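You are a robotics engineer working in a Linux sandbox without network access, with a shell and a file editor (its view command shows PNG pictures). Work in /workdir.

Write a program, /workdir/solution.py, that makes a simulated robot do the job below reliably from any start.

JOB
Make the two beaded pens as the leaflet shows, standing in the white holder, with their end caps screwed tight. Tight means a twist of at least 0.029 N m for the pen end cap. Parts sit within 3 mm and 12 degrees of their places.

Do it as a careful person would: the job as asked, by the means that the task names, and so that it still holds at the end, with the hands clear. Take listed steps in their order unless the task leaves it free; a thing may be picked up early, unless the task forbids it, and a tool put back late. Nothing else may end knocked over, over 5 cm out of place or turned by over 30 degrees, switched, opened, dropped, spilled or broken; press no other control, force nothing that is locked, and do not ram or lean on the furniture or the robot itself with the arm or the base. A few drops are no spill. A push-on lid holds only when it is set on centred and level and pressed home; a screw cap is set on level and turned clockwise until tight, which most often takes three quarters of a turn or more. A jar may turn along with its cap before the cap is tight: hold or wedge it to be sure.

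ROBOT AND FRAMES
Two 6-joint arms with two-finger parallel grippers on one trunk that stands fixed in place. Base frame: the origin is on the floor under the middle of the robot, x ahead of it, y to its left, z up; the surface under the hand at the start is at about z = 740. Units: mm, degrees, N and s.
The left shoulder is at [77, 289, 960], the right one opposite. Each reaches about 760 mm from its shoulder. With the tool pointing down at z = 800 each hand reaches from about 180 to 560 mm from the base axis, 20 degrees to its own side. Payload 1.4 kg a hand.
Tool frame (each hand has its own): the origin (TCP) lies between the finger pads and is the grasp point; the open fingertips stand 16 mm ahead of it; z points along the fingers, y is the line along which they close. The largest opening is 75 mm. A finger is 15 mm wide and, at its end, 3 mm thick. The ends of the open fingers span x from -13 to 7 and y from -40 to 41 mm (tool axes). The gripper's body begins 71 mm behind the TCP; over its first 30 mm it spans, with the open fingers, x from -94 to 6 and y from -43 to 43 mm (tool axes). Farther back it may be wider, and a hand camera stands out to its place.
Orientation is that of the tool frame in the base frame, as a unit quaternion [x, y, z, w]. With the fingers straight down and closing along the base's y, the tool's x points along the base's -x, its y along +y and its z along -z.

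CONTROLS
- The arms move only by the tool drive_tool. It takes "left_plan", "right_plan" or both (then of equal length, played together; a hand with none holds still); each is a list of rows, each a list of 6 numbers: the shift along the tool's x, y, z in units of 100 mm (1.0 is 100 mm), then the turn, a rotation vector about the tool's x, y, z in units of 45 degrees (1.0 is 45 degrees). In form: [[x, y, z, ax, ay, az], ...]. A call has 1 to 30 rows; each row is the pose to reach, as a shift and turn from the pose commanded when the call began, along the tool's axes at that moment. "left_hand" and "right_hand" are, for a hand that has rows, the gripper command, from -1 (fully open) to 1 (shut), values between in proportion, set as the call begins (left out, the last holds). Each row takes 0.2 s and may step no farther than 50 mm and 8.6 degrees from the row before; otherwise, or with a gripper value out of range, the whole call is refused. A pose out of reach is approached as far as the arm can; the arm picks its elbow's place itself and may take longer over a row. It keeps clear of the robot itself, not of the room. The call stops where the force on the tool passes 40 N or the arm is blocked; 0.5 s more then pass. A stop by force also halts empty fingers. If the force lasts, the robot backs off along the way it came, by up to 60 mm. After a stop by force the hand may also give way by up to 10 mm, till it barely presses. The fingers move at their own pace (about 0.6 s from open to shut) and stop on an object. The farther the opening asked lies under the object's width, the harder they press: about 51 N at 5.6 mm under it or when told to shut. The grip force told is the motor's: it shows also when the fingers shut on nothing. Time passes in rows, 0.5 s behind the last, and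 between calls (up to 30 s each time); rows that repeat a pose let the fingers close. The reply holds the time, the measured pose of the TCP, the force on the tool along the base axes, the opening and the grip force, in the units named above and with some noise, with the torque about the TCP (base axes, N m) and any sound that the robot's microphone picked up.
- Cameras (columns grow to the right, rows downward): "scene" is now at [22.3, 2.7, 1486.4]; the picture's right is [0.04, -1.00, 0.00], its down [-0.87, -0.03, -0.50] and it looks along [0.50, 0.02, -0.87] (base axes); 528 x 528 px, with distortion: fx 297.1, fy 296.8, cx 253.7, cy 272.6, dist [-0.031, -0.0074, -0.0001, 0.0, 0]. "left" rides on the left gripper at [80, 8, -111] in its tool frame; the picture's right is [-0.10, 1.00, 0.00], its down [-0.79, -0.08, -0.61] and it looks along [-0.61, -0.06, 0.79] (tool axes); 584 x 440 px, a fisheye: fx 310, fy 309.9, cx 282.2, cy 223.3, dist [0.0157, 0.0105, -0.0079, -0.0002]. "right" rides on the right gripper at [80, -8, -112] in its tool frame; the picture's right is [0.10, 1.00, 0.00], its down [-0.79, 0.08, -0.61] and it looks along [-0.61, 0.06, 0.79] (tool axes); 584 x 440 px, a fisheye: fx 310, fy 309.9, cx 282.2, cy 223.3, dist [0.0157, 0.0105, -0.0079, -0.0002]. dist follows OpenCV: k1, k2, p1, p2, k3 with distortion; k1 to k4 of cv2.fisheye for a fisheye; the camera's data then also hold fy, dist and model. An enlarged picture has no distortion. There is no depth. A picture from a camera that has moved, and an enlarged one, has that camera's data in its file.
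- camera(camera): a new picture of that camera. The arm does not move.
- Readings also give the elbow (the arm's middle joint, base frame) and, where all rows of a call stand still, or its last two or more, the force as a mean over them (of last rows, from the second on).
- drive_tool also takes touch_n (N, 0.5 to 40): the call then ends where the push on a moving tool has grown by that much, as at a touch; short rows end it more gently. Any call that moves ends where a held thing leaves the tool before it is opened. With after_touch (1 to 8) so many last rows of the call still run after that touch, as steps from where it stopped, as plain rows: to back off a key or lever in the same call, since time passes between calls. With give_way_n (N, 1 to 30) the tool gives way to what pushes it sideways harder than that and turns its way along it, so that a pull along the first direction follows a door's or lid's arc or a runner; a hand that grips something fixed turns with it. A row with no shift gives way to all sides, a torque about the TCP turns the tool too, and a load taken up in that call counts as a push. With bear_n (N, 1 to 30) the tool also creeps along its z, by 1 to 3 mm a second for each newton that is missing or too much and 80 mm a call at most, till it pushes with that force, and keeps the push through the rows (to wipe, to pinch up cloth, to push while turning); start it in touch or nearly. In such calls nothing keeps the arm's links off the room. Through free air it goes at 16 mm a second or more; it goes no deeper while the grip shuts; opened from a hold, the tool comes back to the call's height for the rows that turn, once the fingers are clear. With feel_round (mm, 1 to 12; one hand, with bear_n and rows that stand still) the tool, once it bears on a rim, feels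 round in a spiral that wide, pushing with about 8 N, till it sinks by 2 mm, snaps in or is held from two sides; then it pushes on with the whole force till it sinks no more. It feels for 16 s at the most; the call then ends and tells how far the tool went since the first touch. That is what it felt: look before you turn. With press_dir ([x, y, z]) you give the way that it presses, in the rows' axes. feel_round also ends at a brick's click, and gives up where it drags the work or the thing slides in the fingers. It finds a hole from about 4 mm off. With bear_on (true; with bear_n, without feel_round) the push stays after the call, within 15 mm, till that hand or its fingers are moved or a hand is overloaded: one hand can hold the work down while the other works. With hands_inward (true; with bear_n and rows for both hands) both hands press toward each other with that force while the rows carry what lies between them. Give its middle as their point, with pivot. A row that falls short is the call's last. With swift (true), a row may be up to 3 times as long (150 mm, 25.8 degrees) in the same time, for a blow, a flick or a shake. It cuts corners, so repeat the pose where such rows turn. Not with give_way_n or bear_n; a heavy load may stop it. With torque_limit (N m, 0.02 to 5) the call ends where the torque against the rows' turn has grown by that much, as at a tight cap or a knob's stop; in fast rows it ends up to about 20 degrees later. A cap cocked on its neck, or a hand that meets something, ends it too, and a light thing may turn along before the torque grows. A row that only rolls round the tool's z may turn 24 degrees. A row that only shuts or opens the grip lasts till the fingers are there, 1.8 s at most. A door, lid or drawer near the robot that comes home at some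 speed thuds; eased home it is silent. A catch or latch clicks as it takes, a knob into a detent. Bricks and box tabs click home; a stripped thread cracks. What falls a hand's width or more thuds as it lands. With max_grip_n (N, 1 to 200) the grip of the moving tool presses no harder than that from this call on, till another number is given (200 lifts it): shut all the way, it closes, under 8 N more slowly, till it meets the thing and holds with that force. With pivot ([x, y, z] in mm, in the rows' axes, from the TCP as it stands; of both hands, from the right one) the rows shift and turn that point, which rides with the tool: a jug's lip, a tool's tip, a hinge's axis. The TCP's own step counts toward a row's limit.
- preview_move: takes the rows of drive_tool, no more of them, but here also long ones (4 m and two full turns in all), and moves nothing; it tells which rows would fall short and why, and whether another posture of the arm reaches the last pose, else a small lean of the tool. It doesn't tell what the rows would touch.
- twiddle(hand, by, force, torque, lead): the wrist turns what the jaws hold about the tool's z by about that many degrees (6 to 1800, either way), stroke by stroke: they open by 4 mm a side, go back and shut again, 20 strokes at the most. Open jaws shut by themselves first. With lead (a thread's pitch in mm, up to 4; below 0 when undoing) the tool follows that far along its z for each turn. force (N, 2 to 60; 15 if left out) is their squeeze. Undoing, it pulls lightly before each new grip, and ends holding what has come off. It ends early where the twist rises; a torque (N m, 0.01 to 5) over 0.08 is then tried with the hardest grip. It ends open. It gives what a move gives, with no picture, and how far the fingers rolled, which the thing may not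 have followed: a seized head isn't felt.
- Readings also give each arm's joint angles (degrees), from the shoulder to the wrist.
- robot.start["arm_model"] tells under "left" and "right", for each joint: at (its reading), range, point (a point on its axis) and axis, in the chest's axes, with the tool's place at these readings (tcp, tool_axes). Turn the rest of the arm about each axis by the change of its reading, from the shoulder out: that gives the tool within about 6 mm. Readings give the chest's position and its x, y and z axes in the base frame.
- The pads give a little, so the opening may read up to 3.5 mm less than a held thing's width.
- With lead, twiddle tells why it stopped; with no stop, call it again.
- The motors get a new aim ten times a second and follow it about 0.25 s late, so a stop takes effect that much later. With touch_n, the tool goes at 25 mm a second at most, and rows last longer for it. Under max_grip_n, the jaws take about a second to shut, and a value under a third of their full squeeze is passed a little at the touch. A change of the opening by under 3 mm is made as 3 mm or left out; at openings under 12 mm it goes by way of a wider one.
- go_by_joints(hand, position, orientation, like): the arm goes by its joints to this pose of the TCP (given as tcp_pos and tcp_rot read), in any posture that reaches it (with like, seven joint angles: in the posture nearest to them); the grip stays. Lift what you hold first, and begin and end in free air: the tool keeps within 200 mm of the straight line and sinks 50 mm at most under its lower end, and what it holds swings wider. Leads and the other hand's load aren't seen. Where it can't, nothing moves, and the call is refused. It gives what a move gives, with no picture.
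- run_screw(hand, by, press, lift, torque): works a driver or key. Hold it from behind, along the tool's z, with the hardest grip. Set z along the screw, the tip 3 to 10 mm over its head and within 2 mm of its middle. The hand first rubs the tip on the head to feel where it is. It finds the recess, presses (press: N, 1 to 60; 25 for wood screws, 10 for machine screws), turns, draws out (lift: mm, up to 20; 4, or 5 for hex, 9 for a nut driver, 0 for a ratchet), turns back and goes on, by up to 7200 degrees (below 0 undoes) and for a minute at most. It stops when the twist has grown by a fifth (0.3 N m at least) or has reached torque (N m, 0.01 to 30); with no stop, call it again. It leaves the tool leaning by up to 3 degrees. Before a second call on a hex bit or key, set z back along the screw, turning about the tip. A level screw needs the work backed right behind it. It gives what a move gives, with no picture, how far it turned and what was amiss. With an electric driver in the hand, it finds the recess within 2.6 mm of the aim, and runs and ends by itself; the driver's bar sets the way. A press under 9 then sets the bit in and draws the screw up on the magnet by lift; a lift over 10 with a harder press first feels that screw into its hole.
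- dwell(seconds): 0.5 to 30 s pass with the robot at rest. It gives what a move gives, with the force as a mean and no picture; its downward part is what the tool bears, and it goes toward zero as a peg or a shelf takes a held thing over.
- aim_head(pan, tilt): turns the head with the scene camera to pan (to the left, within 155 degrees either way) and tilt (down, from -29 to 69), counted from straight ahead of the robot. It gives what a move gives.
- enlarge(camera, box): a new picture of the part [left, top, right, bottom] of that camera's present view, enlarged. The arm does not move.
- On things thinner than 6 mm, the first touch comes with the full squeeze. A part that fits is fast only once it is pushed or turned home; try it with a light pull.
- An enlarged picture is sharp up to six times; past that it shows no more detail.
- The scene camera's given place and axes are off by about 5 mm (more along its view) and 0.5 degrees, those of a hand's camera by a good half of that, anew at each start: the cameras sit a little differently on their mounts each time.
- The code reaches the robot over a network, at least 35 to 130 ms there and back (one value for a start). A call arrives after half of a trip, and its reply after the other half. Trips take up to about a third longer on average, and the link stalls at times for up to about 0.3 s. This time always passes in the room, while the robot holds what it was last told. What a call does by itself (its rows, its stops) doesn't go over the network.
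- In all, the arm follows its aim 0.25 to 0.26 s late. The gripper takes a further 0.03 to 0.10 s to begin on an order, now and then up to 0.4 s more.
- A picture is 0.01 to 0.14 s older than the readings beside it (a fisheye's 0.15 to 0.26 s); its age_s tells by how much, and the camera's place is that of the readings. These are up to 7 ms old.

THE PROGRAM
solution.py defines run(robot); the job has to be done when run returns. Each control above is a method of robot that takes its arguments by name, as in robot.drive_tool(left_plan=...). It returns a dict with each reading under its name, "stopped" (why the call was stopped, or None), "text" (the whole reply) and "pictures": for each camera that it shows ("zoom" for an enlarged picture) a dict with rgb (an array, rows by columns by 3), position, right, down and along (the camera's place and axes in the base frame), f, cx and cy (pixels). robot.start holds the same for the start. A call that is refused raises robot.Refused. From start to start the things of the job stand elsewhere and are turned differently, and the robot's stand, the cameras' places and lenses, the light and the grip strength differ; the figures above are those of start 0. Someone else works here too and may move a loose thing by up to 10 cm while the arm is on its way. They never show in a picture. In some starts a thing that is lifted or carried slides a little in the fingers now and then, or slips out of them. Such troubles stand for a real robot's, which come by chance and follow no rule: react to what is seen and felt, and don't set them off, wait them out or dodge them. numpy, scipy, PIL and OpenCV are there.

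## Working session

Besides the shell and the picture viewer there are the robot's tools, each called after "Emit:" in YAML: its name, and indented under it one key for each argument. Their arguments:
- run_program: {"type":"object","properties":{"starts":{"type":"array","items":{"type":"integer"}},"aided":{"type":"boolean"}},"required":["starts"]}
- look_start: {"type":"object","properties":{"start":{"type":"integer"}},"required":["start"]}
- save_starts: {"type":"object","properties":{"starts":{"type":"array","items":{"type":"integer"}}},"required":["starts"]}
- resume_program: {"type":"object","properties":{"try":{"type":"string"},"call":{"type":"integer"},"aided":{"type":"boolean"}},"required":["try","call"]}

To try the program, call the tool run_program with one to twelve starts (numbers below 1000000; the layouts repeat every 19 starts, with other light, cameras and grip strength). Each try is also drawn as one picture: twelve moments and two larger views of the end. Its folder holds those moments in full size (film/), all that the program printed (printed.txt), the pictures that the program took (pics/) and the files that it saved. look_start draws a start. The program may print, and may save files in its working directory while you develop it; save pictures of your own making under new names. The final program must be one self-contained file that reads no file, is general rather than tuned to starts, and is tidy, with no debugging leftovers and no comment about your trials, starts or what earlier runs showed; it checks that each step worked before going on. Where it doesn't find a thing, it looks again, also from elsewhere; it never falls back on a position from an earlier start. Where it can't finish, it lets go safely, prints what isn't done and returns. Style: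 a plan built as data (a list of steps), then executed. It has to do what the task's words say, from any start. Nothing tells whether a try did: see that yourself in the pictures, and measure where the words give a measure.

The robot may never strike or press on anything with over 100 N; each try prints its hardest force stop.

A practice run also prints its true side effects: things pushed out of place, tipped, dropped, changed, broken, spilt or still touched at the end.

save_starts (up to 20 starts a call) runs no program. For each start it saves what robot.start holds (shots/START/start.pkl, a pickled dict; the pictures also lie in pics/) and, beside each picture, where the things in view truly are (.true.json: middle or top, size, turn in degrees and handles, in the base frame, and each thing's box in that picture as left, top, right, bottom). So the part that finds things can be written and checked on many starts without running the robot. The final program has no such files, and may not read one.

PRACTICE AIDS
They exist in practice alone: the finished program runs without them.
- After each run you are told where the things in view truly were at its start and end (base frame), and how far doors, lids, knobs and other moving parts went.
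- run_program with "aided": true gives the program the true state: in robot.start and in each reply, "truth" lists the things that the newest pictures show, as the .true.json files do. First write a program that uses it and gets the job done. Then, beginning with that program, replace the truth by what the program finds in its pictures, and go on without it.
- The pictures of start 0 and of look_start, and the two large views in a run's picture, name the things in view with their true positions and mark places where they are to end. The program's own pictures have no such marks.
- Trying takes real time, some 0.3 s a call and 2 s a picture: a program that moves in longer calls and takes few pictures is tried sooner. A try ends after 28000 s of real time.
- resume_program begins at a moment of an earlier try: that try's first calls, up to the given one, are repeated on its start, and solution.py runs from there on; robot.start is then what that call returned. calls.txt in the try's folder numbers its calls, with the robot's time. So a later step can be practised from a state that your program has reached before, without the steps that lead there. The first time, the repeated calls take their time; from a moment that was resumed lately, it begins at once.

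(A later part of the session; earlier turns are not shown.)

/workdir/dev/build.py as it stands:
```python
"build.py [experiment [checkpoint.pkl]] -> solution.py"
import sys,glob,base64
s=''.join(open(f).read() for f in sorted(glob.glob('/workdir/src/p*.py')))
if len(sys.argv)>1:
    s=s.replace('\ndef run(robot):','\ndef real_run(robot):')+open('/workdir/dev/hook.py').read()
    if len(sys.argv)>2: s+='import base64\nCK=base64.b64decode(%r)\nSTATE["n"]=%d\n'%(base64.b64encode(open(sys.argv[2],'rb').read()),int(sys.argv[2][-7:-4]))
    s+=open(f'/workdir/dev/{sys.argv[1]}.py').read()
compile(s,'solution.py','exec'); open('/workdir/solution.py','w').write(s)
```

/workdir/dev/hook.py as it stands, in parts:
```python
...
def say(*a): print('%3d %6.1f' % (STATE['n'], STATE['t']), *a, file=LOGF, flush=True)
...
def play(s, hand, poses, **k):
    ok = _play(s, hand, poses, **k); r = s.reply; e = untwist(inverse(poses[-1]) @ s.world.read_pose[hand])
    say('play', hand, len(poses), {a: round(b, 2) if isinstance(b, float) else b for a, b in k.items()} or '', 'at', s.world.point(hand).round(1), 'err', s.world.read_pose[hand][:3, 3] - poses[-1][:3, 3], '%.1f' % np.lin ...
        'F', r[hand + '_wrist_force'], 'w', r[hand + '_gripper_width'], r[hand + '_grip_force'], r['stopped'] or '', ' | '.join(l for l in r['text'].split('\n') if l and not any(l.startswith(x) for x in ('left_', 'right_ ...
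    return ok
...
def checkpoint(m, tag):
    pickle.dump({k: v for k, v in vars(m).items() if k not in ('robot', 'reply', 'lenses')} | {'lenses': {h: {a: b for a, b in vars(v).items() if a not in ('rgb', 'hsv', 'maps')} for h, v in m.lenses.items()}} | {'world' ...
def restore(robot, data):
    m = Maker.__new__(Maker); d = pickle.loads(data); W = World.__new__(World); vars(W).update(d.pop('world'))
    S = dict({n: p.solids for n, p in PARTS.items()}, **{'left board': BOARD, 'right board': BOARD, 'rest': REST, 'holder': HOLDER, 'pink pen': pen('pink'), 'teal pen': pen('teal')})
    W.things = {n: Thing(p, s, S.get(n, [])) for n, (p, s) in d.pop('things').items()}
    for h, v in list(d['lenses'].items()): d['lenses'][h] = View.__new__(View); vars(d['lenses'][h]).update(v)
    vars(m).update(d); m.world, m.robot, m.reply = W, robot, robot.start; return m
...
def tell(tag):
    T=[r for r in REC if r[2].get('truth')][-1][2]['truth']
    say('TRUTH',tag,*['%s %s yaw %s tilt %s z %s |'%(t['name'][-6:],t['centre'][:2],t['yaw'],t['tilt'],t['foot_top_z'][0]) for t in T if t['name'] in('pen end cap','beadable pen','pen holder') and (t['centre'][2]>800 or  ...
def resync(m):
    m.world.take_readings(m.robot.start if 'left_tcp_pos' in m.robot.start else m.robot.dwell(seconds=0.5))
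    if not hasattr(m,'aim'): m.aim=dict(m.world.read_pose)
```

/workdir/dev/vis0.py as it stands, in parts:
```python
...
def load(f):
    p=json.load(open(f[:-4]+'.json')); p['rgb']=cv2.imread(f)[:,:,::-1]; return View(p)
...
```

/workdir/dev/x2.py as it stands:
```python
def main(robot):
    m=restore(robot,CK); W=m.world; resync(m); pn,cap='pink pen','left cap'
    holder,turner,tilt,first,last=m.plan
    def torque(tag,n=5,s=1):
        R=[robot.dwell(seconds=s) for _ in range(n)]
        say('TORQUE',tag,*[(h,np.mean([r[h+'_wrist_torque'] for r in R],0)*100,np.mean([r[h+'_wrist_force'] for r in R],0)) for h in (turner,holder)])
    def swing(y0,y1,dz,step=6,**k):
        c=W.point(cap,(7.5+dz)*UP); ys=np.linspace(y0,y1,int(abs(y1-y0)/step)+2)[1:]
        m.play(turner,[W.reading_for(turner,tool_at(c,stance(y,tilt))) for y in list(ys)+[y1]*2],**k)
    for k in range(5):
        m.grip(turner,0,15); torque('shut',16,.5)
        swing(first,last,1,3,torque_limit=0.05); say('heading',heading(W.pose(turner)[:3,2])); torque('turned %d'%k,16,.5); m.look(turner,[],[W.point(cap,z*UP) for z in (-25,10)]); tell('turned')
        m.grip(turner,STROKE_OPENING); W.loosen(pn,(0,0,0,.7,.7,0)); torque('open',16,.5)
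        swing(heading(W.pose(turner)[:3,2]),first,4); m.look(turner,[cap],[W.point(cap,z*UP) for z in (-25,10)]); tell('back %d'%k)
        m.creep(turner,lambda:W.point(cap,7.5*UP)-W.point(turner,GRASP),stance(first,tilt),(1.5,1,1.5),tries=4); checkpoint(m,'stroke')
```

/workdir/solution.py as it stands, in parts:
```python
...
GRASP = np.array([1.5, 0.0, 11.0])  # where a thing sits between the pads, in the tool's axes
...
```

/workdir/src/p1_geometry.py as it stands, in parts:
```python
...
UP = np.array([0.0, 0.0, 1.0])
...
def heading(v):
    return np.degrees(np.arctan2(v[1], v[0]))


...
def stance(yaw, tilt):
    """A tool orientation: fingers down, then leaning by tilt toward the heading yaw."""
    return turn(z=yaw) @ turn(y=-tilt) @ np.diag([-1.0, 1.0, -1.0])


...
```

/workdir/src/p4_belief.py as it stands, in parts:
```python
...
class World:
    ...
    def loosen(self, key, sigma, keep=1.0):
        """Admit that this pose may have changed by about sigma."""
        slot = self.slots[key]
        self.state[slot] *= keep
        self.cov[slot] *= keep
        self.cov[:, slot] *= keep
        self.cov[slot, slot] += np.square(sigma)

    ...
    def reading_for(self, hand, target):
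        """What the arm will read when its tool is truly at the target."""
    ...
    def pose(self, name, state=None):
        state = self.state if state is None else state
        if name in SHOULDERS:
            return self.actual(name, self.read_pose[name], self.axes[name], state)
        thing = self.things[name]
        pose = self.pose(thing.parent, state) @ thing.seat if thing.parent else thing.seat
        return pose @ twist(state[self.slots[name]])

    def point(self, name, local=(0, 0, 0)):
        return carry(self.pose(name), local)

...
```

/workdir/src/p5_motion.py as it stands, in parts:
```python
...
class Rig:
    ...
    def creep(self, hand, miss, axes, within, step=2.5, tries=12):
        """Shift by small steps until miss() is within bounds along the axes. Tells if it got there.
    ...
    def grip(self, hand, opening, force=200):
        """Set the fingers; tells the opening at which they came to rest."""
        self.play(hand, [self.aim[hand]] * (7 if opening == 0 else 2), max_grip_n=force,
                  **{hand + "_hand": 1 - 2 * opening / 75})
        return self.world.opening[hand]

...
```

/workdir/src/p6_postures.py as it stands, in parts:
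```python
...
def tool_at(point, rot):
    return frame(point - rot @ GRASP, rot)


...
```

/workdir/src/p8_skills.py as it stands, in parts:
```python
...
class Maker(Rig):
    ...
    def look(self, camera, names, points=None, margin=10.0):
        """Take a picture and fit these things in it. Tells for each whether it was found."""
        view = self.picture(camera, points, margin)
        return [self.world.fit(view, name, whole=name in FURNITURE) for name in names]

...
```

```bash
cd /workdir && grep -v "fit .* OK" runs/014_start2/log.txt | sed "s/holder \[48[0-9.]*, 78.0\] yaw 78.0 tilt 0 z 740.0 |//; s/array//g" | grep -v "play .* 3  \|play left 2 \|CHECK"| cut -c1-230; python3 - <<'E'
import pickle
R=pickle.load(open('/workdir/runs/014_start2/rec.pkl','rb'))
print(set(k for r in R for k in r[2]))
print([r[2]['text'] for r in R if r[1].get('torque_limit')][-1][:900])
E
```

```text
454  635.2 play left 7 {'max_grip_n': 15, 'left_hand': 1.0} at [497.5 116.7 912.6] err [-0.48  3.18 -4.07] 0.6 F [-0.9, 0.8, -0.5] w 11.1 18.8  
470  652.1 TORQUE shut ('left', ([ 0.62, -1.12, -0.  ]), ([0.08, 0.71, 0.02])) ('right', ([ 3.12, -0.31,  0.25]), ([-0.72, -1.02,  1.  ]))
472  659.1 play left 23 {'torque_limit': 0.05} at [499.9 119.4 912.6] err [-2.29  0.11  1.16] 0.4 F [-0.9, -0.6, 0.8] w 11.1 18.6  
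472  659.1 heading -101.80743351337725
488  675.9 TORQUE turned 0 ('left', ([ 1.81, -1.81,  0.19]), ([-1.51,  0.17,  0.82])) ('right', ([-0.13,  4.63, -0.13]), ([-0.1 , -0.34,  0.64]))
489  675.9 TRUTH turned  le pen [497.0, 117.0] yaw -39.0 tilt 0 z 746.0 | nd cap [497.0, 116.0] yaw -96.0 tilt 0 z 892.0 |
506  694.0 TORQUE open ('left', ([ 0.25, -0.31, -0.88]), ([ 0.59, -0.03,  0.14])) ('right', ([-0.75,  1.56,  0.12]), ([-0.2 , -0.38,  0.78]))
507  697.2 play left 13  at [496.2 120.9 909. ] err [-1.36  3.22 -5.85] 0.9 F [-2.0, 2.0, -0.9] w 26.3 0.1  
508  697.2 TRUTH back 0  le pen [497.0, 117.0] yaw -39.0 tilt 0 z 746.0 | nd cap [497.0, 117.0] yaw -96.0 tilt 0 z 892.0 |
510  701.5 play left 7 {'max_grip_n': 15, 'left_hand': 1.0} at [497.7 117.6 914.1] err [-0.98  2.47 -2.76] 0.5 F [1.4, -0.3, 1.8] w 11.1 18.3  
526  718.4 TORQUE shut ('left', ([2.87, 4.19, 0.88]), ([0.94, 0.02, 0.77])) ('right', ([ 0.69, -1.38, -1.38]), ([-0.66, -0.78,  0.75]))
528  726.5 play left 23 {'torque_limit': 0.05} at [500.  119.2 913.7] err [-2.1  -0.37  2.24] 0.2 F [-1.6, 0.5, 0.5] w 11.1 17.9  
528  726.5 heading -102.33191436582717
544  743.4 TORQUE turned 1 ('left', ([-0.56, -3.12,  1.44]), ([-1.44,  0.41,  1.07])) ('right', ([ 2.5 ,  5.31, -1.31]), ([ 0.01, -0.42,  0.57]))
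545  743.4 TRUTH turned  le pen [498.0, 117.0] yaw -39.0 tilt 0 z 746.0 | nd cap [498.0, 116.0] yaw -158.0 tilt 0 z 892.0 |
562  761.5 TORQUE open ('left', ([1.  , 0.31, 0.44]), ([-0.17, -0.05,  0.12])) ('right', ([-1.62,  1.25,  0.69]), ([-0.3 , -0.41,  0.46]))
563  764.5 play left 12  at [496.6 120.3 908.9] err [-0.88  2.42 -5.92] 1.1 F [1.3, 0.5, 0.6] w 25.9 0.1  
564  764.5 TRUTH back 1  le pen [497.0, 117.0] yaw -39.0 tilt 0 z 746.0 | nd cap [497.0, 117.0] yaw -158.0 tilt 0 z 892.0 |
566  768.8 play left 7 {'max_grip_n': 15, 'left_hand': 1.0} at [496.7 118.4 910.2] err [-1.52  2.63 -6.35] 0.9 F [0.8, 0.4, 0.8] w 10.7 22.3  
582  785.8 TORQUE shut ('left', ([ 0.06, -0.38,  1.31]), ([0.59, 0.07, 0.04])) ('right', ([ 2.  , -1.94, -0.12]), ([-0.34, -0.79,  0.91]))
584  793.1 play left 23 {'torque_limit': 0.05} at [500.4 120.3 910. ] err [-1.87  0.64 -1.34] 0.3 F [-0.8, 0.1, -0.2] w 10.7 21.7  
584  793.1 heading -102.37885310233884
600  810.1 TORQUE turned 2 ('left', ([ 0.37, -4.63,  0.69]), ([-0.59,  0.15,  0.36])) ('right', ([ 1.5 ,  4.81, -0.06]), ([-0.16, -0.19,  0.41]))
601  810.1 TRUTH turned  le pen [498.0, 117.0] yaw -40.0 tilt 0 z 746.0 | nd cap [497.0, 117.0] yaw 144.0 tilt 0 z 892.0 |
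618  828.2 TORQUE open ('left', ([ 0.69, -2.12, -0.5 ]), ([-1.26,  0.02, -0.19])) ('right', ([-1.88,  0.44, -0.81]), ([ 0.03, -0.34,  0.3 ]))
619  831.2 play left 12  at [496.8 120.3 908.4] err [-0.69  2.17 -6.38] 0.9 F [0.4, 0.7, -0.9] w 25.5 0.1  
620  831.2 TRUTH back 2  le pen [497.0, 117.0] yaw -40.0 tilt 0 z 746.0 | nd cap [497.0, 117.0] yaw 144.0 tilt 0 z 892.0 |
623  836.7 play left 7 {'max_grip_n': 15, 'left_hand': 1.0} at [498.  117.  912.1] err [-0.88  2.46 -5.47] 0.8 F [-1.3, 0.9, -0.2] w 11.1 19.8  
639  853.5 TORQUE shut ('left', ([-0.62, -2.56,  0.06]), ([-0.78,  0.54,  0.09])) ('right', ([2.5 , 0.19, 0.25]), ([-0.32, -0.53,  0.66]))
641  860.5 play left 23 {'torque_limit': 0.05} at [499.6 119.2 911.6] err [-2.59 -0.56  0.24] 0.2 F [-1.7, 0.7, 1.1] w 11.1 18.4  
641  860.5 heading -102.44087983123347
657  877.4 TORQUE turned 3 ('left', ([ 1.12, -1.5 ,  0.31]), ([-1.72,  0.16,  0.59])) ('right', ([-1.25,  2.56,  0.44]), ([ 0.19, -0.02,  0.29]))
658  877.4 TRUTH turned  le pen [498.0, 117.0] yaw -40.0 tilt 0 z 746.0 | nd cap [497.0, 117.0] yaw 86.0 tilt 0 z 892.0 |
675  895.5 TORQUE open ('left', ([ 1.12, -0.75, -0.13]), ([-0.64, -0.12,  0.07])) ('right', ([-1.19,  1.56, -0.56]), ([-0.24, -0.5 ,  0.61]))
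676  898.5 play left 12  at [496.2 120.6 909.2] err [-1.22  2.34 -5.65] 0.8 F [1.8, 0.2, 0.2] w 25.9 0.0  
677  898.5 TRUTH back 3  le pen [497.0, 117.0] yaw -40.0 tilt 0 z 746.0 | nd cap [497.0, 117.0] yaw 86.0 tilt 0 z 892.0 |
680  904.0 play left 7 {'max_grip_n': 15, 'left_hand': 1.0} at [497.8 117.  913.1] err [-1.37  2.19 -4.35] 0.6 F [-0.7, 0.2, 0.5] w 11.1 18.7  
696  920.8 TORQUE shut ('left', ([ 0.81, -1.5 ,  0.81]), ([-0.12,  0.47, -0.19])) ('right', ([ 1.62, -0.5 ,  0.31]), ([-0.41, -0.79,  0.58]))
698  927.8 play left 23 {'torque_limit': 0.05} at [500.  119.3 913. ] err [-2.13 -0.54  1.49] 0.3 F [-1.0, -0.1, -0.3] w 11.1 18.7  
698  927.8 heading -102.45245263486072
714  944.6 TORQUE turned 4 ('left', ([ 0.62, -2.69,  0.12]), ([-0.84,  0.1 ,  1.02])) ('right', ([-0.5 ,  3.69,  0.44]), ([ 0.03, -0.25,  0.37]))
715  944.6 TRUTH turned  le pen [498.0, 117.0] yaw -40.0 tilt 0 z 746.0 | nd cap [497.0, 117.0] yaw 25.0 tilt 0 z 892.0 |
732  962.7 TORQUE open ('left', ([-1.25,  0.25, -0.25]), ([-0.49,  0.16,  0.07])) ('right', ([-0.75,  0.69, -0.06]), ([-0.14, -0.11,  0.57]))
733  965.9 play left 13  at [496.8 120.3 909.2] err [-0.57  1.97 -5.65] 0.6 F [1.9, -0.9, -0.7] w 25.9 0.0  
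734  965.9 TRUTH back 4  le pen [497.0, 117.0] yaw -41.0 tilt 0 z 746.0 | nd cap [497.0, 117.0] yaw 25.0 tilt 0 z 892.0 |
{'right_wrist_torque', "left joints allow a turn about the tool's z of", 'left_elbow', 'text', 'head pan, tilt', 'stopped', '5.22 times; it has an f, cx and cy of its own', 'right_gripper_width', '5.14 times; it has an f, cx and cy of its own', 'right_grip_force', '5.18 times; it has an f, cx and cy of its own', 'left_mean force', 'right_wrist_force', 'arm_model', 'left_tcp_pos', 'left_gripper_width', '5.21 times; it has an f, cx and cy of its own', '5.28 times; it has an f, cx and cy of its own', 'chest axes', 'left_wrist_torque', 'right_joint angles', 'left_tcp_rot', 'truth', 'right_mean force', 'right_elbow', '5.17 times; it has an f, cx and cy of its own', 'time_s', 'left_wrist_force', 'left_joint angles', 'right_tcp_pos', 'right_tcp_rot', 'pictures', 'left_grip_force', 'chest position', '5.23 times; it has an f, cx and cy of its own', '5.20 times; it has an f, cx and cy of its own'}
time_s: 927.8
left_tcp_pos: [504.2, 110.6, 911.5]
left_tcp_rot: [0.795, 0.538, -0.205, 0.19]
left_wrist_force: [-1.0, -0.1, -0.3]
left_mean force: [-0.67, 0.03, 1.46]
left_wrist_torque: [0.01, -0.04, 0.04]
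left_gripper_width: 11.1
left_grip_force: 18.7
left_joint angles: [16.9, 47.7, 0.0, 53.5, 76.4, 57.6, -94.2]
left_elbow: [266.0, 237.2, 1138.0]
right_tcp_pos: [492.7, 108.7, 808.5]
right_tcp_rot: [-0.308, 0.776, 0.219, 0.505]
right_wrist_force: [-0.2, -0.4, 0.6]
right_mean force: [0.08, 0.17, 0.32]
right_wrist_torque: [0.0, 0.05, -0.02]
right_gripper_width: 11.1
right_grip_force: 22.3
right_joint angles: [42.7, 49.9, 0.0, 101.5, -38.2, 87.7, 0.9]
right_elbow: [223.0, -148.9, 1129.8]
left joints allow a turn about the tool's z of: [20.0, -40.0]
chest position: [-0.1, 0.2, 960.1]
chest axes: [[1.0, 0.0, 0.0], [0.0, 1.0, 0.0], [0.0, 0.0, 1.0]]
head pan, tilt: [7.9, 61.7]
```

```bash
cd /workdir && python3 - <<'E'
import cv2,numpy as np
fs=[f'runs/013_start2/ov_{n}.jpg' for n in (327,353,373,394,418,440,451)]+[f'runs/014_start2/ov_{n}.jpg' for n in (508,620,734)]
ims=[cv2.resize(cv2.imread(f)[130:470,130:470],(360,360),interpolation=cv2.INTER_CUBIC) for f in fs]
print(cv2.imread(fs[0]).shape)
cv2.imwrite('/tmp/m0.png',np.vstack([np.hstack(ims[:5]),np.hstack(ims[5:])]))
E
python3 - <<'E'
import json
T=json.load(open('/workdir/shots/2/pics/000_scene.true.json'))
print({k:v for k,v in T.items() if k!='things'})
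for t in T['things']:
    if t['name'] in('pen end cap','beadable pen','pen leaflet','pen holder'): print(t)
E
```

```text
(584, 584, 3)
{'time_s': 0.0}
{'name': 'pen holder', 'centre': [488.0, 78.0, 760.0], 'size': [150.0, 70.0, 40.0], 'yaw': 78.0, 'tilt': 0, 'foot_top_z': [740.0, 780.0], 'box': [226, 227, 282, 268]}
{'name': 'beadable pen', 'centre': [344.0, 128.0, 764.0], 'size': [12.0, 12.0, 152.0], 'yaw': -83.0, 'tilt': 90, 'foot_top_z': [758.0, 770.0], 'box': [201, 286, 257, 291]}
{'name': 'beadable pen', 'centre': [387.0, 133.0, 764.0], 'size': [12.0, 12.0, 152.0], 'yaw': -83.0, 'tilt': 90, 'foot_top_z': [758.0, 770.0], 'box': [203, 272, 257, 276]}
{'name': 'pen end cap', 'centre': [481.0, 289.0, 769.0], 'size': [12.0, 12.0, 14.0], 'yaw': -69.0, 'tilt': 0, 'foot_top_z': [762.0, 775.0]}
{'name': 'pen end cap', 'centre': [455.0, -183.0, 769.0], 'size': [12.0, 12.0, 14.0], 'yaw': -120.0, 'tilt': 0, 'foot_top_z': [762.0, 775.0]}
```

View /tmp/m0.png

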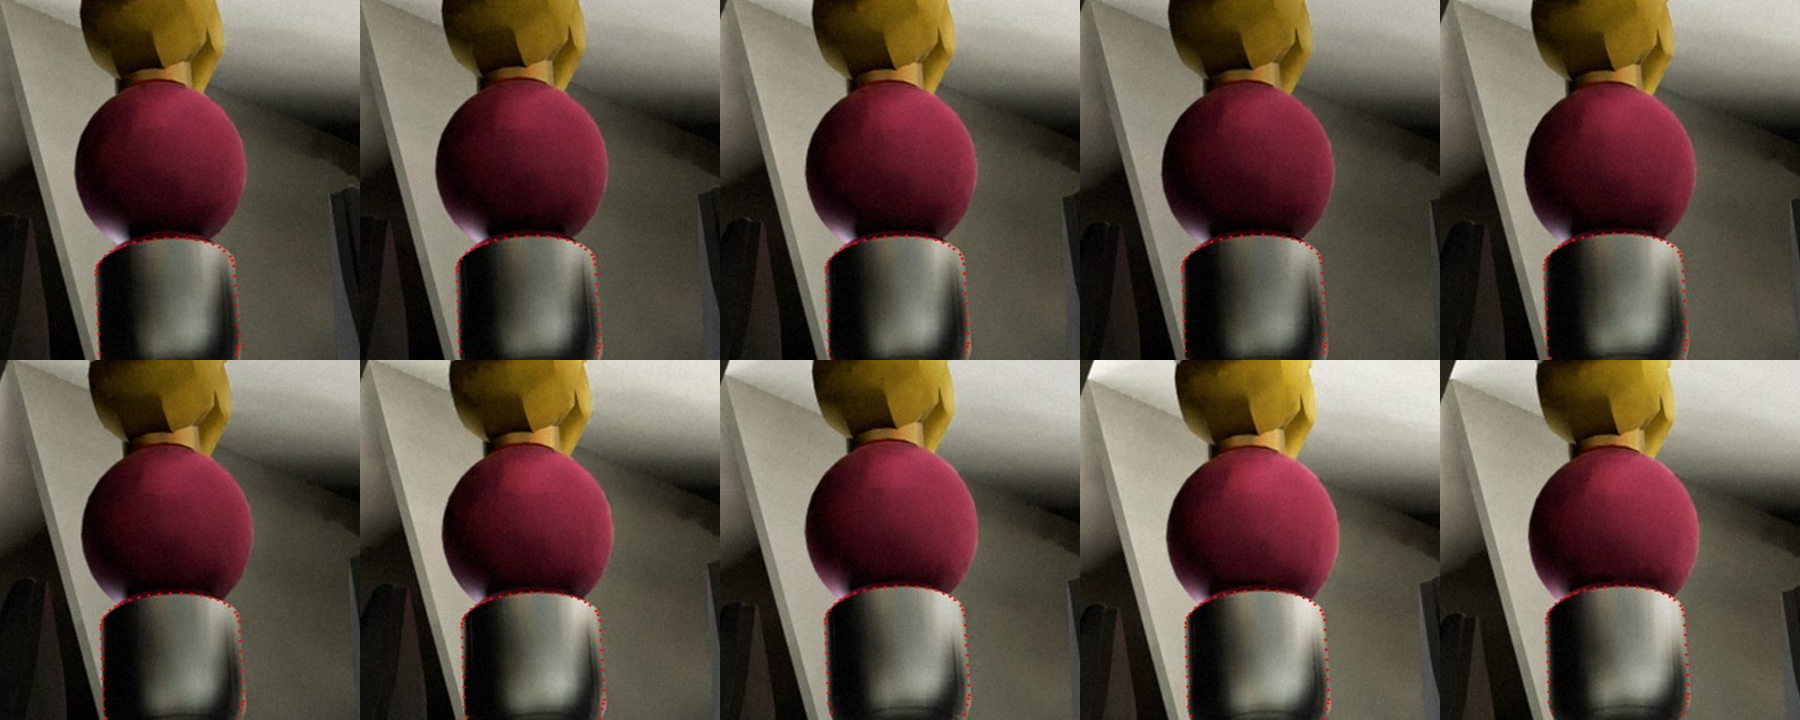

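```bash
cd /workdir && ls runs/014_start2/ck_*|tail -1; sed -i "s/; torque('shut',16,.5)//; s/; torque('open',16,.5)//; s/torque('turned %d'%k,16,.5)/torque('turned %d'%k,8,.5)/; s/range(5)/range(10)/; s/m.look(turner,\[\],.*tell('turned')/pass/" dev/x2.py && python3 dev/build.py x2 runs/014_start2/ck_736.pkl
```

```text
runs/014_start2/ck_736.pkl
```

Emit:
resume_program:
  try: "runs/014_start2"
  call: 736
  aided: true

```text
start 2: the program ran to its end; ended at 1151 s after 140 calls; force stops 0; side effects: bead pen pink is still touched; picture: runs/015_start2/film.png
truly, at the start (base frame, mm): pen holder middle [488.0, 78.0, 760.0], turned 78.0 degrees; beadable pen middle [344.0, 128.0, 764.0], turned -83.0 degrees; round bead middle [537.0, 310.0, 769.0], turned -69.0 degrees; faceted bead middle [376.0, -201.0, 769.0], turned -120.0 degrees; flower bead middle [500.0, 238.0, 774.0], turned -69.0 degrees; round bead middle [483.0, -136.0, 769.0], turned -120.0 degrees; beadable pen middle [387.0, 133.0, 764.0], turned -83.0 degrees; round bead middle [428.0, -231.0, 769.0], turned -120.0 degrees; star bead middle [431.0, -106.0, 774.0], turned -120.0 degrees; faceted bead middle [557.0, 258.0, 769.0], turned -69.0 degrees; round bead middle [462.0, 340.0, 769.0], turned -69.0 degrees; pen end cap middle [481.0, 289.0, 769.0], turned -69.0 degrees; pen end cap middle [455.0, -183.0, 769.0], turned -120.0 degrees; short divider middle [390.0, -620.0, 764.0], turned -90.0 degrees; long divider middle [430.0, -620.0, 764.0], turned -90.0 degrees; short divider middle [470.0, -620.0, 764.0], turned -90.0 degrees
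truly, at the end (base frame, mm): pen holder middle [489.0, 78.0, 760.0], turned 78.0 degrees; beadable pen middle [498.0, 117.0, 822.0], turned -42.0 degrees; round bead middle [498.0, 117.0, 833.0], turned -98.0 degrees; faceted bead middle [498.0, 118.0, 847.0], turned -85.0 degrees; flower bead middle [497.0, 118.0, 866.0], turned -33.0 degrees; round bead middle [498.0, 118.0, 885.0], turned -105.0 degrees; beadable pen middle [387.0, 133.0, 764.0], turned -159.0 degrees; star bead middle [431.0, -105.0, 774.0], turned -120.0 degrees; faceted bead middle [556.0, 259.0, 769.0], turned -69.0 degrees; round bead middle [461.0, 340.0, 769.0], turned -70.0 degrees; pen end cap middle [498.0, 118.0, 899.0], turned -112.0 degrees; pen rest middle [365.0, 134.0, 752.0], turned -83.0 degrees; pin board middle [508.0, 299.0, 754.0], turned -69.0 degrees; cube bead middle [517.0, 361.0, 768.0], turned -70.0 degrees; heart bead middle [403.0, -153.0, 774.0], turned -120.0 degrees; pen leaflet middle [723.0, 295.0, 873.0], turned -84.0 degrees
```

```bash
cd /workdir && grep -v "fit .* OK" runs/015_start2/log.txt | sed "s/holder \[48[0-9.]*, 78.0\] yaw 78.0 tilt 0 z 740.0 |//; s/array//g" | grep -v "play .* 3  \|play left 2 \|CHECK\|play left 1[23]  "| cut -c1-330
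```

```text
737  971.4 play left 7 {'max_grip_n': 15, 'left_hand': 1.0} at [497.1 117.8 910.7] err [-1.1   2.57 -6.29] 0.7 F [-1.4, 0.7, -0.5] w 10.7 21.6  
739  978.7 play left 23 {'torque_limit': 0.05} at [500.  120.  910.5] err [-1.98  0.07 -0.83] 0.3 F [-2.0, 0.6, 0.7] w 10.7 21.8  
739  978.7 heading -102.69495374164035
747  987.2 TORQUE turned 0 ('left', ([ 1.  , -5.62,  0.5 ]), ([-1.16, -0.02, -0.  ])) ('right', ([-1.5 ,  4.12, -1.  ]), ([ 0.07, -0.17,  0.65]))
750  991.5 TRUTH back 0  le pen [497.0, 117.0] yaw -41.0 tilt 0 z 746.0 | nd cap [497.0, 117.0] yaw -36.0 tilt 0 z 892.0 |
753  997.0 play left 7 {'max_grip_n': 15, 'left_hand': 1.0} at [496.6 117.8 911.1] err [-1.9   2.68 -6.31] 0.6 F [1.1, 0.1, -0.2] w 11.5 15.1  
755 1004.8 play left 23 {'torque_limit': 0.05} at [499.7 119.8 910.5] err [-2.02  0.18 -0.72] 0.7 F [-1.2, 0.4, 1.2] w 10.7 12.7  
755 1004.8 heading -101.76078358155887
763 1013.2 TORQUE turned 1 ('left', ([ 0.38, -1.  ,  2.75]), ([-0.86,  0.02,  0.6 ])) ('right', ([ 1.25,  1.38, -0.38]), ([-0.23, -0.1 ,  0.3 ]))
766 1017.5 TRUTH back 1  le pen [497.0, 117.0] yaw -41.0 tilt 0 z 746.0 | nd cap [497.0, 117.0] yaw -80.0 tilt 0 z 892.0 |
768 1021.8 play left 7 {'max_grip_n': 15, 'left_hand': 1.0} at [495.9 118.8 911.6] err [-1.87  2.96 -5.18] 0.8 F [0.5, 1.2, -0.4] w 11.1 20.8  
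769 1025.2 play left 23 {'torque_limit': 0.05} at [498.  121.1 911.1] err [-3.11  4.96  1.1 ] 39.7 F [0.2, -0.7, 0.0] w 10.7 18.3 stopped in row 8 (left hand): the torque grew by the amount asked; the commanded pose is now the measured one stopped in row 8 (left hand): the torque grew by the amount asked; the commanded pose is n
769 1025.2 heading -63.13626786483528
777 1033.6 TORQUE turned 2 ('left', ([ 0.12, -0.5 , -1.38]), ([ 0.33, -0.12,  0.33])) ('right', ([0.75, 1.62, 1.5 ]), ([-0.05,  0.24, -0.1 ]))
779 1036.6 play left 6  at [497.3 119.1 911.9] err [ 0.29  0.76 -2.63] 0.3 F [1.1, -0.4, 0.4] w 25.5 0.0  
780 1036.6 TRUTH back 2  le pen [498.0, 117.0] yaw -41.0 tilt 0 z 746.0 | nd cap [497.0, 117.0] yaw -87.0 tilt 0 z 892.0 |
781 1039.7 play left 7 {'max_grip_n': 15, 'left_hand': 1.0} at [497.4 118.6 913. ] err [ 0.49  0.56 -2.23] 0.2 F [0.1, 0.5, 0.3] w 11.1 19.4  
782 1043.1 play left 23 {'torque_limit': 0.05} at [498.5 120.8 912.5] err [-3.17  3.8   2.36] 33.8 F [0.6, -0.4, 1.1] w 10.7 16.4 stopped in row 11 (left hand): the torque grew by the amount asked; the commanded pose is now the measured one stopped in row 11 (left hand): the torque grew by the amount asked; the commanded pose is
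782 1043.1 heading -69.07299811300953
790 1051.5 TORQUE turned 3 ('left', ([ 0.5 ,  1.5 , -1.12]), ([ 0.74, -0.4 ,  0.39])) ('right', ([-0.62,  1.25, -0.37]), ([0.03, 0.  , 0.42]))
792 1054.7 play left 7  at [498.1 119.3 910.9] err [ 0.57  0.59 -3.66] 0.4 F [-0.5, 1.4, -0.3] w 25.5 0.0  
793 1054.7 TRUTH back 3  le pen [498.0, 117.0] yaw -42.0 tilt 0 z 746.0 | nd cap [498.0, 117.0] yaw -92.0 tilt 0 z 892.0 |
795 1059.0 play left 7 {'max_grip_n': 15, 'left_hand': 1.0} at [497.1 119.2 912.9] err [ 0.34  1.42 -2.26] 0.4 F [1.7, -0.5, 0.9] w 11.1 19.8  
796 1060.1 play left 23 {'torque_limit': 0.05} at [497.3 120.3 912.9] err [-5.34  5.58  3.09] 58.4 F [0.9, 0.3, 0.4] w 11.1 19.6 stopped in row 3 (left hand): the torque grew by the amount asked; the commanded pose is now the measured one stopped in row 3 (left hand): the torque grew by the amount asked; the commanded pose is no
796 1060.1 heading -44.82656825925952
804 1068.5 TORQUE turned 4 ('left', ([-0.37,  2.38, -0.12]), ([ 0.44, -0.39,  0.54])) ('right', ([-1.12, -0.25, -1.  ]), ([-0.14, -0.09, -0.05]))
807 1070.8 TRUTH back 4  le pen [498.0, 117.0] yaw -42.0 tilt 0 z 746.0 | nd cap [498.0, 117.0] yaw -96.0 tilt 0 z 892.0 |
808 1074.0 play left 7 {'max_grip_n': 15, 'left_hand': 1.0} at [497.  119.4 911.8] err [-0.34  1.1  -2.92] 0.2 F [0.9, 0.2, 0.0] w 11.1 19.1  
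809 1075.0 play left 23 {'torque_limit': 0.05} at [497.6 120.6 911.7] err [-5.64  5.95  1.94] 59.2 F [1.8, 0.2, 0.1] w 11.1 18.6 stopped in row 3 (left hand): the torque grew by the amount asked; the commanded pose is now the measured one stopped in row 3 (left hand): the torque grew by the amount asked; the commanded pose is no
809 1075.0 heading -44.3322671895248
817 1083.4 TORQUE turned 5 ('left', ([-0.38,  3.75, -1.  ]), ([ 0.54, -0.45,  0.55])) ('right', ([ 1.13, -0.25, -1.  ]), ([-0.08,  0.23,  0.04]))
820 1085.8 TRUTH back 5  le pen [498.0, 117.0] yaw -42.0 tilt 0 z 746.0 | nd cap [498.0, 117.0] yaw -99.0 tilt 0 z 892.0 |
822 1090.1 play left 7 {'max_grip_n': 15, 'left_hand': 1.0} at [498.4 118.  913.8] err [-0.05  1.39 -1.92] 0.6 F [-0.1, 0.9, 0.1] w 10.7 19.6  
823 1091.2 play left 23 {'torque_limit': 0.05} at [499.  119.2 914. ] err [-4.65  4.4   4.22] 58.6 F [1.8, 0.3, -0.8] w 10.7 18.9 stopped in row 3 (left hand): the torque grew by the amount asked; the commanded pose is now the measured one stopped in row 3 (left hand): the torque grew by the amount asked; the commanded pose is n
823 1091.2 heading -44.4482357095381
831 1099.6 TORQUE turned 6 ('left', ([0.25, 4.  , 2.25]), ([ 0.5 , -0.27,  0.44])) ('right', ([-0.75, -1.75, -2.75]), ([-0.25,  0.14, -0.04]))
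834 1101.9 TRUTH back 6  le pen [498.0, 117.0] yaw -42.0 tilt 0 z 746.0 | nd cap [498.0, 117.0] yaw -105.0 tilt 0 z 892.0 |
836 1106.3 play left 7 {'max_grip_n': 15, 'left_hand': 1.0} at [498.1 118.9 910.3] err [ 0.35  1.21 -3.05] 0.2 F [-0.1, 0.2, -0.5] w 10.7 21.3  
837 1107.3 play left 23 {'torque_limit': 0.05} at [498.5 120.1 910.2] err [-5.02  4.54  0.42] 58.7 F [0.4, 0.8, 0.5] w 10.7 21.5 stopped in row 3 (left hand): the torque grew by the amount asked; the commanded pose is now the measured one stopped in row 3 (left hand): the torque grew by the amount asked; the commanded pose is no
837 1107.3 heading -44.89022051462351
845 1115.8 TORQUE turned 7 ('left', ([-0.25,  2.5 , -0.37]), ([ 0.31, -0.09,  0.24])) ('right', ([-0.25, -1.62,  0.13]), ([0.14, 0.03, 0.01]))
848 1118.1 TRUTH back 7  le pen [498.0, 117.0] yaw -42.0 tilt 0 z 746.0 | nd cap [498.0, 118.0] yaw -110.0 tilt 0 z 892.0 |
850 1122.6 play left 7 {'max_grip_n': 15, 'left_hand': 1.0} at [496.7 120.1 911.7] err [-0.27  2.22 -3.16] 0.3 F [0.3, -0.2, 1.0] w 10.7 22.2  
851 1123.6 play left 23 {'torque_limit': 0.05} at [497.1 120.9 911.9] err [-6.36  5.64  2.15] 59.9 F [1.4, 0.2, -0.2] w 10.7 22.7 stopped in row 3 (left hand): the torque grew by the amount asked; the commanded pose is now the measured one stopped in row 3 (left hand): the torque grew by the amount asked; the commanded pose is n
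851 1123.6 heading -43.47106943991377
859 1132.2 TORQUE turned 8 ('left', ([ 1.  ,  1.37, -1.5 ]), ([ 0.65, -0.26,  0.11])) ('right', ([ 0.87, -0.38,  0.75]), ([ 0.09,  0.31, -0.03]))
862 1134.5 TRUTH back 8  le pen [498.0, 117.0] yaw -42.0 tilt 0 z 746.0 | nd cap [498.0, 118.0] yaw -111.0 tilt 0 z 892.0 |
864 1138.9 play left 7 {'max_grip_n': 15, 'left_hand': 1.0} at [499.1 118.5 913.3] err [ 0.22  1.28 -0.53] 0.2 F [0.0, 0.6, 0.5] w 10.4 22.9  
865 1139.9 play left 23 {'torque_limit': 0.05} at [499.2 119.6 913.6] err [-4.48  4.14  3.81] 59.7 F [0.9, -0.5, 0.2] w 10.4 22.5 stopped in row 3 (left hand): the torque grew by the amount asked; the commanded pose is now the measured one stopped in row 3 (left hand): the torque grew by the amount asked; the commanded pose is n
865 1139.9 heading -43.49845604236171
873 1148.4 TORQUE turned 9 ('left', ([-0.25,  1.88, -1.25]), ([ 0.54, -0.25,  0.29])) ('right', ([ 0.37, -1.62, -1.  ]), ([0.04, 0.12, 0.05]))
876 1150.7 TRUTH back 9  le pen [498.0, 117.0] yaw -42.0 tilt 0 z 746.0 | nd cap [498.0, 118.0] yaw -112.0 tilt 0 z 892.0 |
```

```bash
cd /workdir && ls runs/015_start2/ck_* | tr '\n' ' '; cat > dev/x2.py <<'E'
def main(robot):
    m=restore(robot,CK); W=m.world; resync(m); pn,cap='pink pen','left cap'
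    holder,turner,tilt,first,last=m.plan
    def torque(tag,n=5,s=1):
        R=[robot.dwell(seconds=s) for _ in range(n)]
        say('TORQUE',tag,*[(h,np.mean([r[h+'_wrist_torque'] for r in R],0)*100,np.mean([r[h+'_wrist_force'] for r in R],0)) for h in (turner,holder)],[l for r in R for l in r['text'].split('\n') if 'sound' in l or 'crack' in l])
    def swing(y0,y1,dz,step=6,**k):
        c=W.point(cap,(7.5+dz)*UP); ys=np.linspace(y0,y1,int(abs(y1-y0)/step)+2)[1:]
        m.play(turner,[W.reading_for(turner,tool_at(c,stance(y,tilt))) for y in list(ys)+[y1]*2],**k)
    m.grip(holder,0,200)
    for k in range(3):
        m.grip(turner,0,200); torque('shut',8,.5)
        ys=np.linspace(first,last,7)
        for a,b in zip(ys,ys[1:]):
            swing(a,b,3,3); torque('at %.1f'%heading(W.pose(turner)[:3,2]),10,.5); m.look(turner,[],[W.point(cap,z*UP) for z in (-25,10)]); tell('turned')
        m.grip(turner,STROKE_OPENING); W.loosen(pn,(0,0,0,.7,.7,0))
        swing(heading(W.pose(turner)[:3,2]),first,4); m.look(turner,[cap],[W.point(cap,z*UP) for z in (-25,10)]); tell('back %d'%k)
        m.creep(turner,lambda:W.point(cap,7.5*UP)-W.point(turner,GRASP),stance(first,tilt),(1.5,1,1.5),tries=4); checkpoint(m,'stroke')
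E
python3 dev/build.py x2 runs/015_start2/ck_752.pkl
```

```text
runs/015_start2/ck_752.pkl runs/015_start2/ck_767.pkl runs/015_start2/ck_780.pkl runs/015_start2/ck_794.pkl runs/015_start2/ck_807.pkl runs/015_start2/ck_821.pkl runs/015_start2/ck_835.pkl runs/015_start2/ck_849.pkl runs/015_start2/ck_863.pkl runs/015_start2/ck_876.pkl 
```

Emit:
resume_program:
  try: "runs/015_start2"
  call: 752
  aided: true

```text
start 2: the program ran to its end; ended at 1270 s after 257 calls; force stops 0; side effects: pen bead white is still touched; bead pen pink is still touched; picture: runs/016_start2/film.png
truly, at the start (base frame, mm): pen holder middle [488.0, 78.0, 760.0], turned 78.0 degrees; beadable pen middle [344.0, 128.0, 764.0], turned -83.0 degrees; round bead middle [537.0, 310.0, 769.0], turned -69.0 degrees; faceted bead middle [376.0, -201.0, 769.0], turned -120.0 degrees; flower bead middle [500.0, 238.0, 774.0], turned -69.0 degrees; round bead middle [483.0, -136.0, 769.0], turned -120.0 degrees; beadable pen middle [387.0, 133.0, 764.0], turned -83.0 degrees; round bead middle [428.0, -231.0, 769.0], turned -120.0 degrees; star bead middle [431.0, -106.0, 774.0], turned -120.0 degrees; faceted bead middle [557.0, 258.0, 769.0], turned -69.0 degrees; round bead middle [462.0, 340.0, 769.0], turned -69.0 degrees; pen end cap middle [481.0, 289.0, 769.0], turned -69.0 degrees; pen end cap middle [455.0, -183.0, 769.0], turned -120.0 degrees; short divider middle [390.0, -620.0, 764.0], turned -90.0 degrees; long divider middle [430.0, -620.0, 764.0], turned -90.0 degrees; short divider middle [470.0, -620.0, 764.0], turned -90.0 degrees
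truly, at the end (base frame, mm): pen holder middle [489.0, 78.0, 760.0], turned 78.0 degrees; beadable pen middle [498.0, 117.0, 822.0], turned -43.0 degrees; round bead middle [498.0, 117.0, 833.0], turned -99.0 degrees; faceted bead middle [498.0, 117.0, 847.0], turned -87.0 degrees; flower bead middle [497.0, 118.0, 866.0], turned -35.0 degrees; round bead middle [498.0, 117.0, 885.0], turned -106.0 degrees; beadable pen middle [387.0, 133.0, 764.0], turned -159.0 degrees; star bead middle [431.0, -105.0, 774.0], turned -120.0 degrees; faceted bead middle [556.0, 259.0, 769.0], turned -69.0 degrees; round bead middle [461.0, 340.0, 769.0], turned -70.0 degrees; pen end cap middle [498.0, 117.0, 898.0], turned 148.0 degrees; pen rest middle [365.0, 134.0, 752.0], turned -83.0 degrees; pin board middle [508.0, 299.0, 754.0], turned -69.0 degrees; cube bead middle [517.0, 361.0, 768.0], turned -70.0 degrees; heart bead middle [403.0, -153.0, 774.0], turned -120.0 degrees; pen leaflet middle [723.0, 295.0, 873.0], turned -84.0 degrees
```

```bash
cd /workdir && grep -v "fit .* OK" runs/016_start2/log.txt | sed "s/holder \[48[0-9.]*, 78.0\] yaw 78.0 tilt 0 z 740.0 |//; s/array//g; s/le pen \[[0-9., ]*\]//; s/nd cap \[[0-9., ]*\]//" | grep -v "play .* [2-6]  \|play left 2 \|CHECK\|play left 1[23]  "| cut -c1-200
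```

```text
753  996.0 play right 7 {'max_grip_n': 200, 'right_hand': 1.0} at [493.9 111.  809.9] err [1.33 0.96 2.65] 0.4 F [-1.0, -1.0, 0.3] w 10.7 43.8  
754  998.2 play left 7 {'max_grip_n': 200, 'left_hand': 1.0} at [496.8 118.2 911.2] err [-1.7   3.08 -6.31] 0.4 F [1.2, 0.6, -0.6] w 10.7 50.0  
762 1006.6 TORQUE shut ('left', ([-1.62, -0.25, -0.38]), ([ 1.26,  0.47, -0.14])) ('right', ([ 6.25, -5.38,  1.38]), ([-0.72, -1.07,  0.63])) []
773 1018.9 TORQUE at -51.5 ('left', ([-1.8, -1.4,  2.3]), ([-0.82,  0.69,  0.21])) ('right', ([ 2.8, -4. ,  1.2]), ([ 0.  , -0.59,  0.18])) []
774 1018.9 TRUTH turned   yaw -41.0 tilt 0 z 746.0 |  yaw -45.0 tilt 0 z 892.0 |
785 1031.4 TORQUE at -61.6 ('left', ([-2. , -6.2,  2.6]), ([-0.97, -0.12,  0.05])) ('right', ([1.6, 2.8, 1. ]), ([-0.34, -0.59,  0.47])) []
786 1031.4 TRUTH turned   yaw -41.0 tilt 0 z 746.0 |  yaw -55.0 tilt 0 z 892.0 |
797 1043.7 TORQUE at -72.1 ('left', ([ 1.7, -5.7,  1.7]), ([-1.39,  0.13,  0.13])) ('right', ([2.1, 4.7, 0.2]), ([-0.22, -0.51,  0.46])) []
798 1043.7 TRUTH turned   yaw -41.0 tilt 0 z 746.0 |  yaw -65.0 tilt 0 z 892.0 |
809 1056.1 TORQUE at -81.7 ('left', ([-3.4, -3.7,  1.1]), ([-1.16,  0.13,  0.17])) ('right', ([6.2, 1.8, 1.7]), ([-0.25, -0.66,  0.57])) []
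810 1056.1 TRUTH turned   yaw -41.0 tilt 0 z 746.0 |  yaw -75.0 tilt 0 z 892.0 |
821 1068.5 TORQUE at -91.9 ('left', ([ 1.4, -1.9,  1.5]), ([-0.84,  0.09, -0.19])) ('right', ([1.2, 0.1, 0. ]), ([-0.01, -0.5 ,  0.54])) []
822 1068.5 TRUTH turned   yaw -42.0 tilt 0 z 746.0 |  yaw -85.0 tilt 0 z 892.0 |
833 1080.8 TORQUE at -102.4 ('left', ([ 2.7, -4.2,  0.5]), ([-1.02,  0.42, -0.23])) ('right', ([1.5, 3.9, 1.9]), ([-0.08, -0.03,  0.49])) []
834 1080.8 TRUTH turned   yaw -42.0 tilt 0 z 746.0 |  yaw -90.0 tilt 0 z 892.0 |
837 1085.3 TRUTH back 0   yaw -42.0 tilt 0 z 746.0 |  yaw -90.0 tilt 0 z 892.0 |
839 1088.8 play left 7 {'max_grip_n': 200, 'left_hand': 1.0} at [496.2 119.2 910. ] err [-1.39  2.57 -6.39] 1.0 F [0.4, 1.5, 0.5] w 10.7 50.2  
847 1097.3 TORQUE shut ('left', ([-3.75, -2.12, -1.75]), ([0.09, 0.7 , 0.1 ])) ('right', ([ 5.88, -0.75,  0.75]), ([ 0.  , -0.86,  0.86])) []
858 1109.6 TORQUE at -51.9 ('left', ([-3.9, -4.2,  2.7]), ([-1.25,  0.33,  0.18])) ('right', ([4.2, 1.7, 0. ]), ([-0.21, -0.43,  0.47])) []
859 1109.6 TRUTH turned   yaw -42.0 tilt 0 z 746.0 |  yaw -99.0 tilt 0 z 892.0 |
870 1122.0 TORQUE at -61.8 ('left', ([-5. , -3.5,  3.3]), ([-0.91,  0.25, -0.13])) ('right', ([ 5. ,  0.5, -1.2]), ([-0.29, -0.47,  0.41])) []
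871 1122.0 TRUTH turned   yaw -42.0 tilt 0 z 746.0 |  yaw -109.0 tilt 0 z 892.0 |
882 1134.4 TORQUE at -71.7 ('left', ([-0.9, -7.7,  3.6]), ([-1.25,  0.28, -0.35])) ('right', ([ 2.9,  4.8, -0.3]), ([-0.08, -0.17,  0.74])) []
883 1134.4 TRUTH turned   yaw -42.0 tilt 0 z 746.0 |  yaw -119.0 tilt 0 z 892.0 |
894 1146.8 TORQUE at -82.1 ('left', ([-2.2, -7. ,  2.6]), ([-1.27,  0.32,  0.13])) ('right', ([ 3.7,  4.5, -1.4]), ([-0.39, -0.33,  0.56])) []
895 1146.8 TRUTH turned   yaw -42.0 tilt 0 z 746.0 |  yaw -129.0 tilt 0 z 892.0 |
906 1159.2 TORQUE at -92.2 ('left', ([ 1.9, -5.9,  2.7]), ([-1.13,  0.16, -0.18])) ('right', ([ 2.3,  4.6, -1.5]), ([ 0.03, -0.31,  0.37])) []
907 1159.2 TRUTH turned   yaw -42.0 tilt 0 z 746.0 |  yaw -139.0 tilt 0 z 892.0 |
918 1171.6 TORQUE at -102.7 ('left', ([-0.6, -7.4,  2.6]), ([-1.62,  0.44, -0.19])) ('right', ([ 2.2,  5.3, -1. ]), ([ 0.14, -0.42,  0.48])) []
919 1171.6 TRUTH turned   yaw -42.0 tilt 0 z 746.0 |  yaw -150.0 tilt 0 z 892.0 |
922 1176.1 TRUTH back 1   yaw -42.0 tilt 0 z 746.0 |  yaw -149.0 tilt 0 z 892.0 |
924 1179.6 play left 7 {'max_grip_n': 200, 'left_hand': 1.0} at [496.5 119.3 911.4] err [-1.69  2.31 -4.93] 0.7 F [0.5, 0.4, -0.1] w 10.4 49.9  
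932 1188.0 TORQUE shut ('left', ([-4.12,  3.75,  1.12]), ([ 0.84,  0.35, -0.05])) ('right', ([ 7.13, -5.25, -2.38]), ([-0.53, -0.67,  0.81])) []
943 1200.3 TORQUE at -51.4 ('left', ([-2.9, -1.9,  4.4]), ([-1.15,  0.26,  0.09])) ('right', ([ 5.5,  1.5, -1.3]), ([ 0.34, -0.31,  0.47])) []
944 1200.3 TRUTH turned   yaw -43.0 tilt 0 z 746.0 |  yaw -160.0 tilt 0 z 892.0 |
955 1212.8 TORQUE at -61.5 ('left', ([-0.4, -0.9,  4.5]), ([-0.81,  0.23,  0.06])) ('right', ([ 3.2, -0.3, -2.9]), ([-0.27, -0.14,  0.25])) []
956 1212.8 TRUTH turned   yaw -43.0 tilt 0 z 746.0 |  yaw -171.0 tilt 0 z 892.0 |
967 1225.2 TORQUE at -71.3 ('left', ([-0.8, -1. ,  4.8]), ([-1.26,  0.11,  0.03])) ('right', ([ 3.4,  0.9, -1.3]), ([ 0.04, -0.37,  0.64])) []
968 1225.2 TRUTH turned   yaw -43.0 tilt 0 z 746.0 |  yaw 179.0 tilt 0 z 892.0 |
979 1237.8 TORQUE at -81.6 ('left', ([ 1.6, -1.7,  5.2]), ([-0.81,  0.2 ,  0.06])) ('right', ([-0.9, -0.8, -2.5]), ([-0.03,  0.05,  0.31])) []
980 1237.8 TRUTH turned   yaw -43.0 tilt 0 z 746.0 |  yaw 169.0 tilt 0 z 892.0 |
991 1250.2 TORQUE at -92.1 ('left', ([ 2.3, -0.8,  4.9]), ([-0.31,  0.04,  0.4 ])) ('right', ([ 0.4,  0.8, -3.2]), ([ 0.23, -0.01,  0.42])) []
992 1250.2 TRUTH turned   yaw -43.0 tilt 0 z 746.0 |  yaw 158.0 tilt 0 z 892.0 |
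1003 1262.6 TORQUE at -102.8 ('left', ([ 1.1, -2.7,  3.6]), ([-1.57,  0.31, -0.03])) ('right', ([ 1.6,  3.4, -2.9]), ([ 0.09, -0.4 ,  0.18])) []
1004 1262.6 TRUTH turned   yaw -43.0 tilt 0 z 746.0 |  yaw 148.0 tilt 0 z 892.0 |
1007 1267.1 TRUTH back 2   yaw -43.0 tilt 0 z 746.0 |  yaw 148.0 tilt 0 z 892.0 |
```

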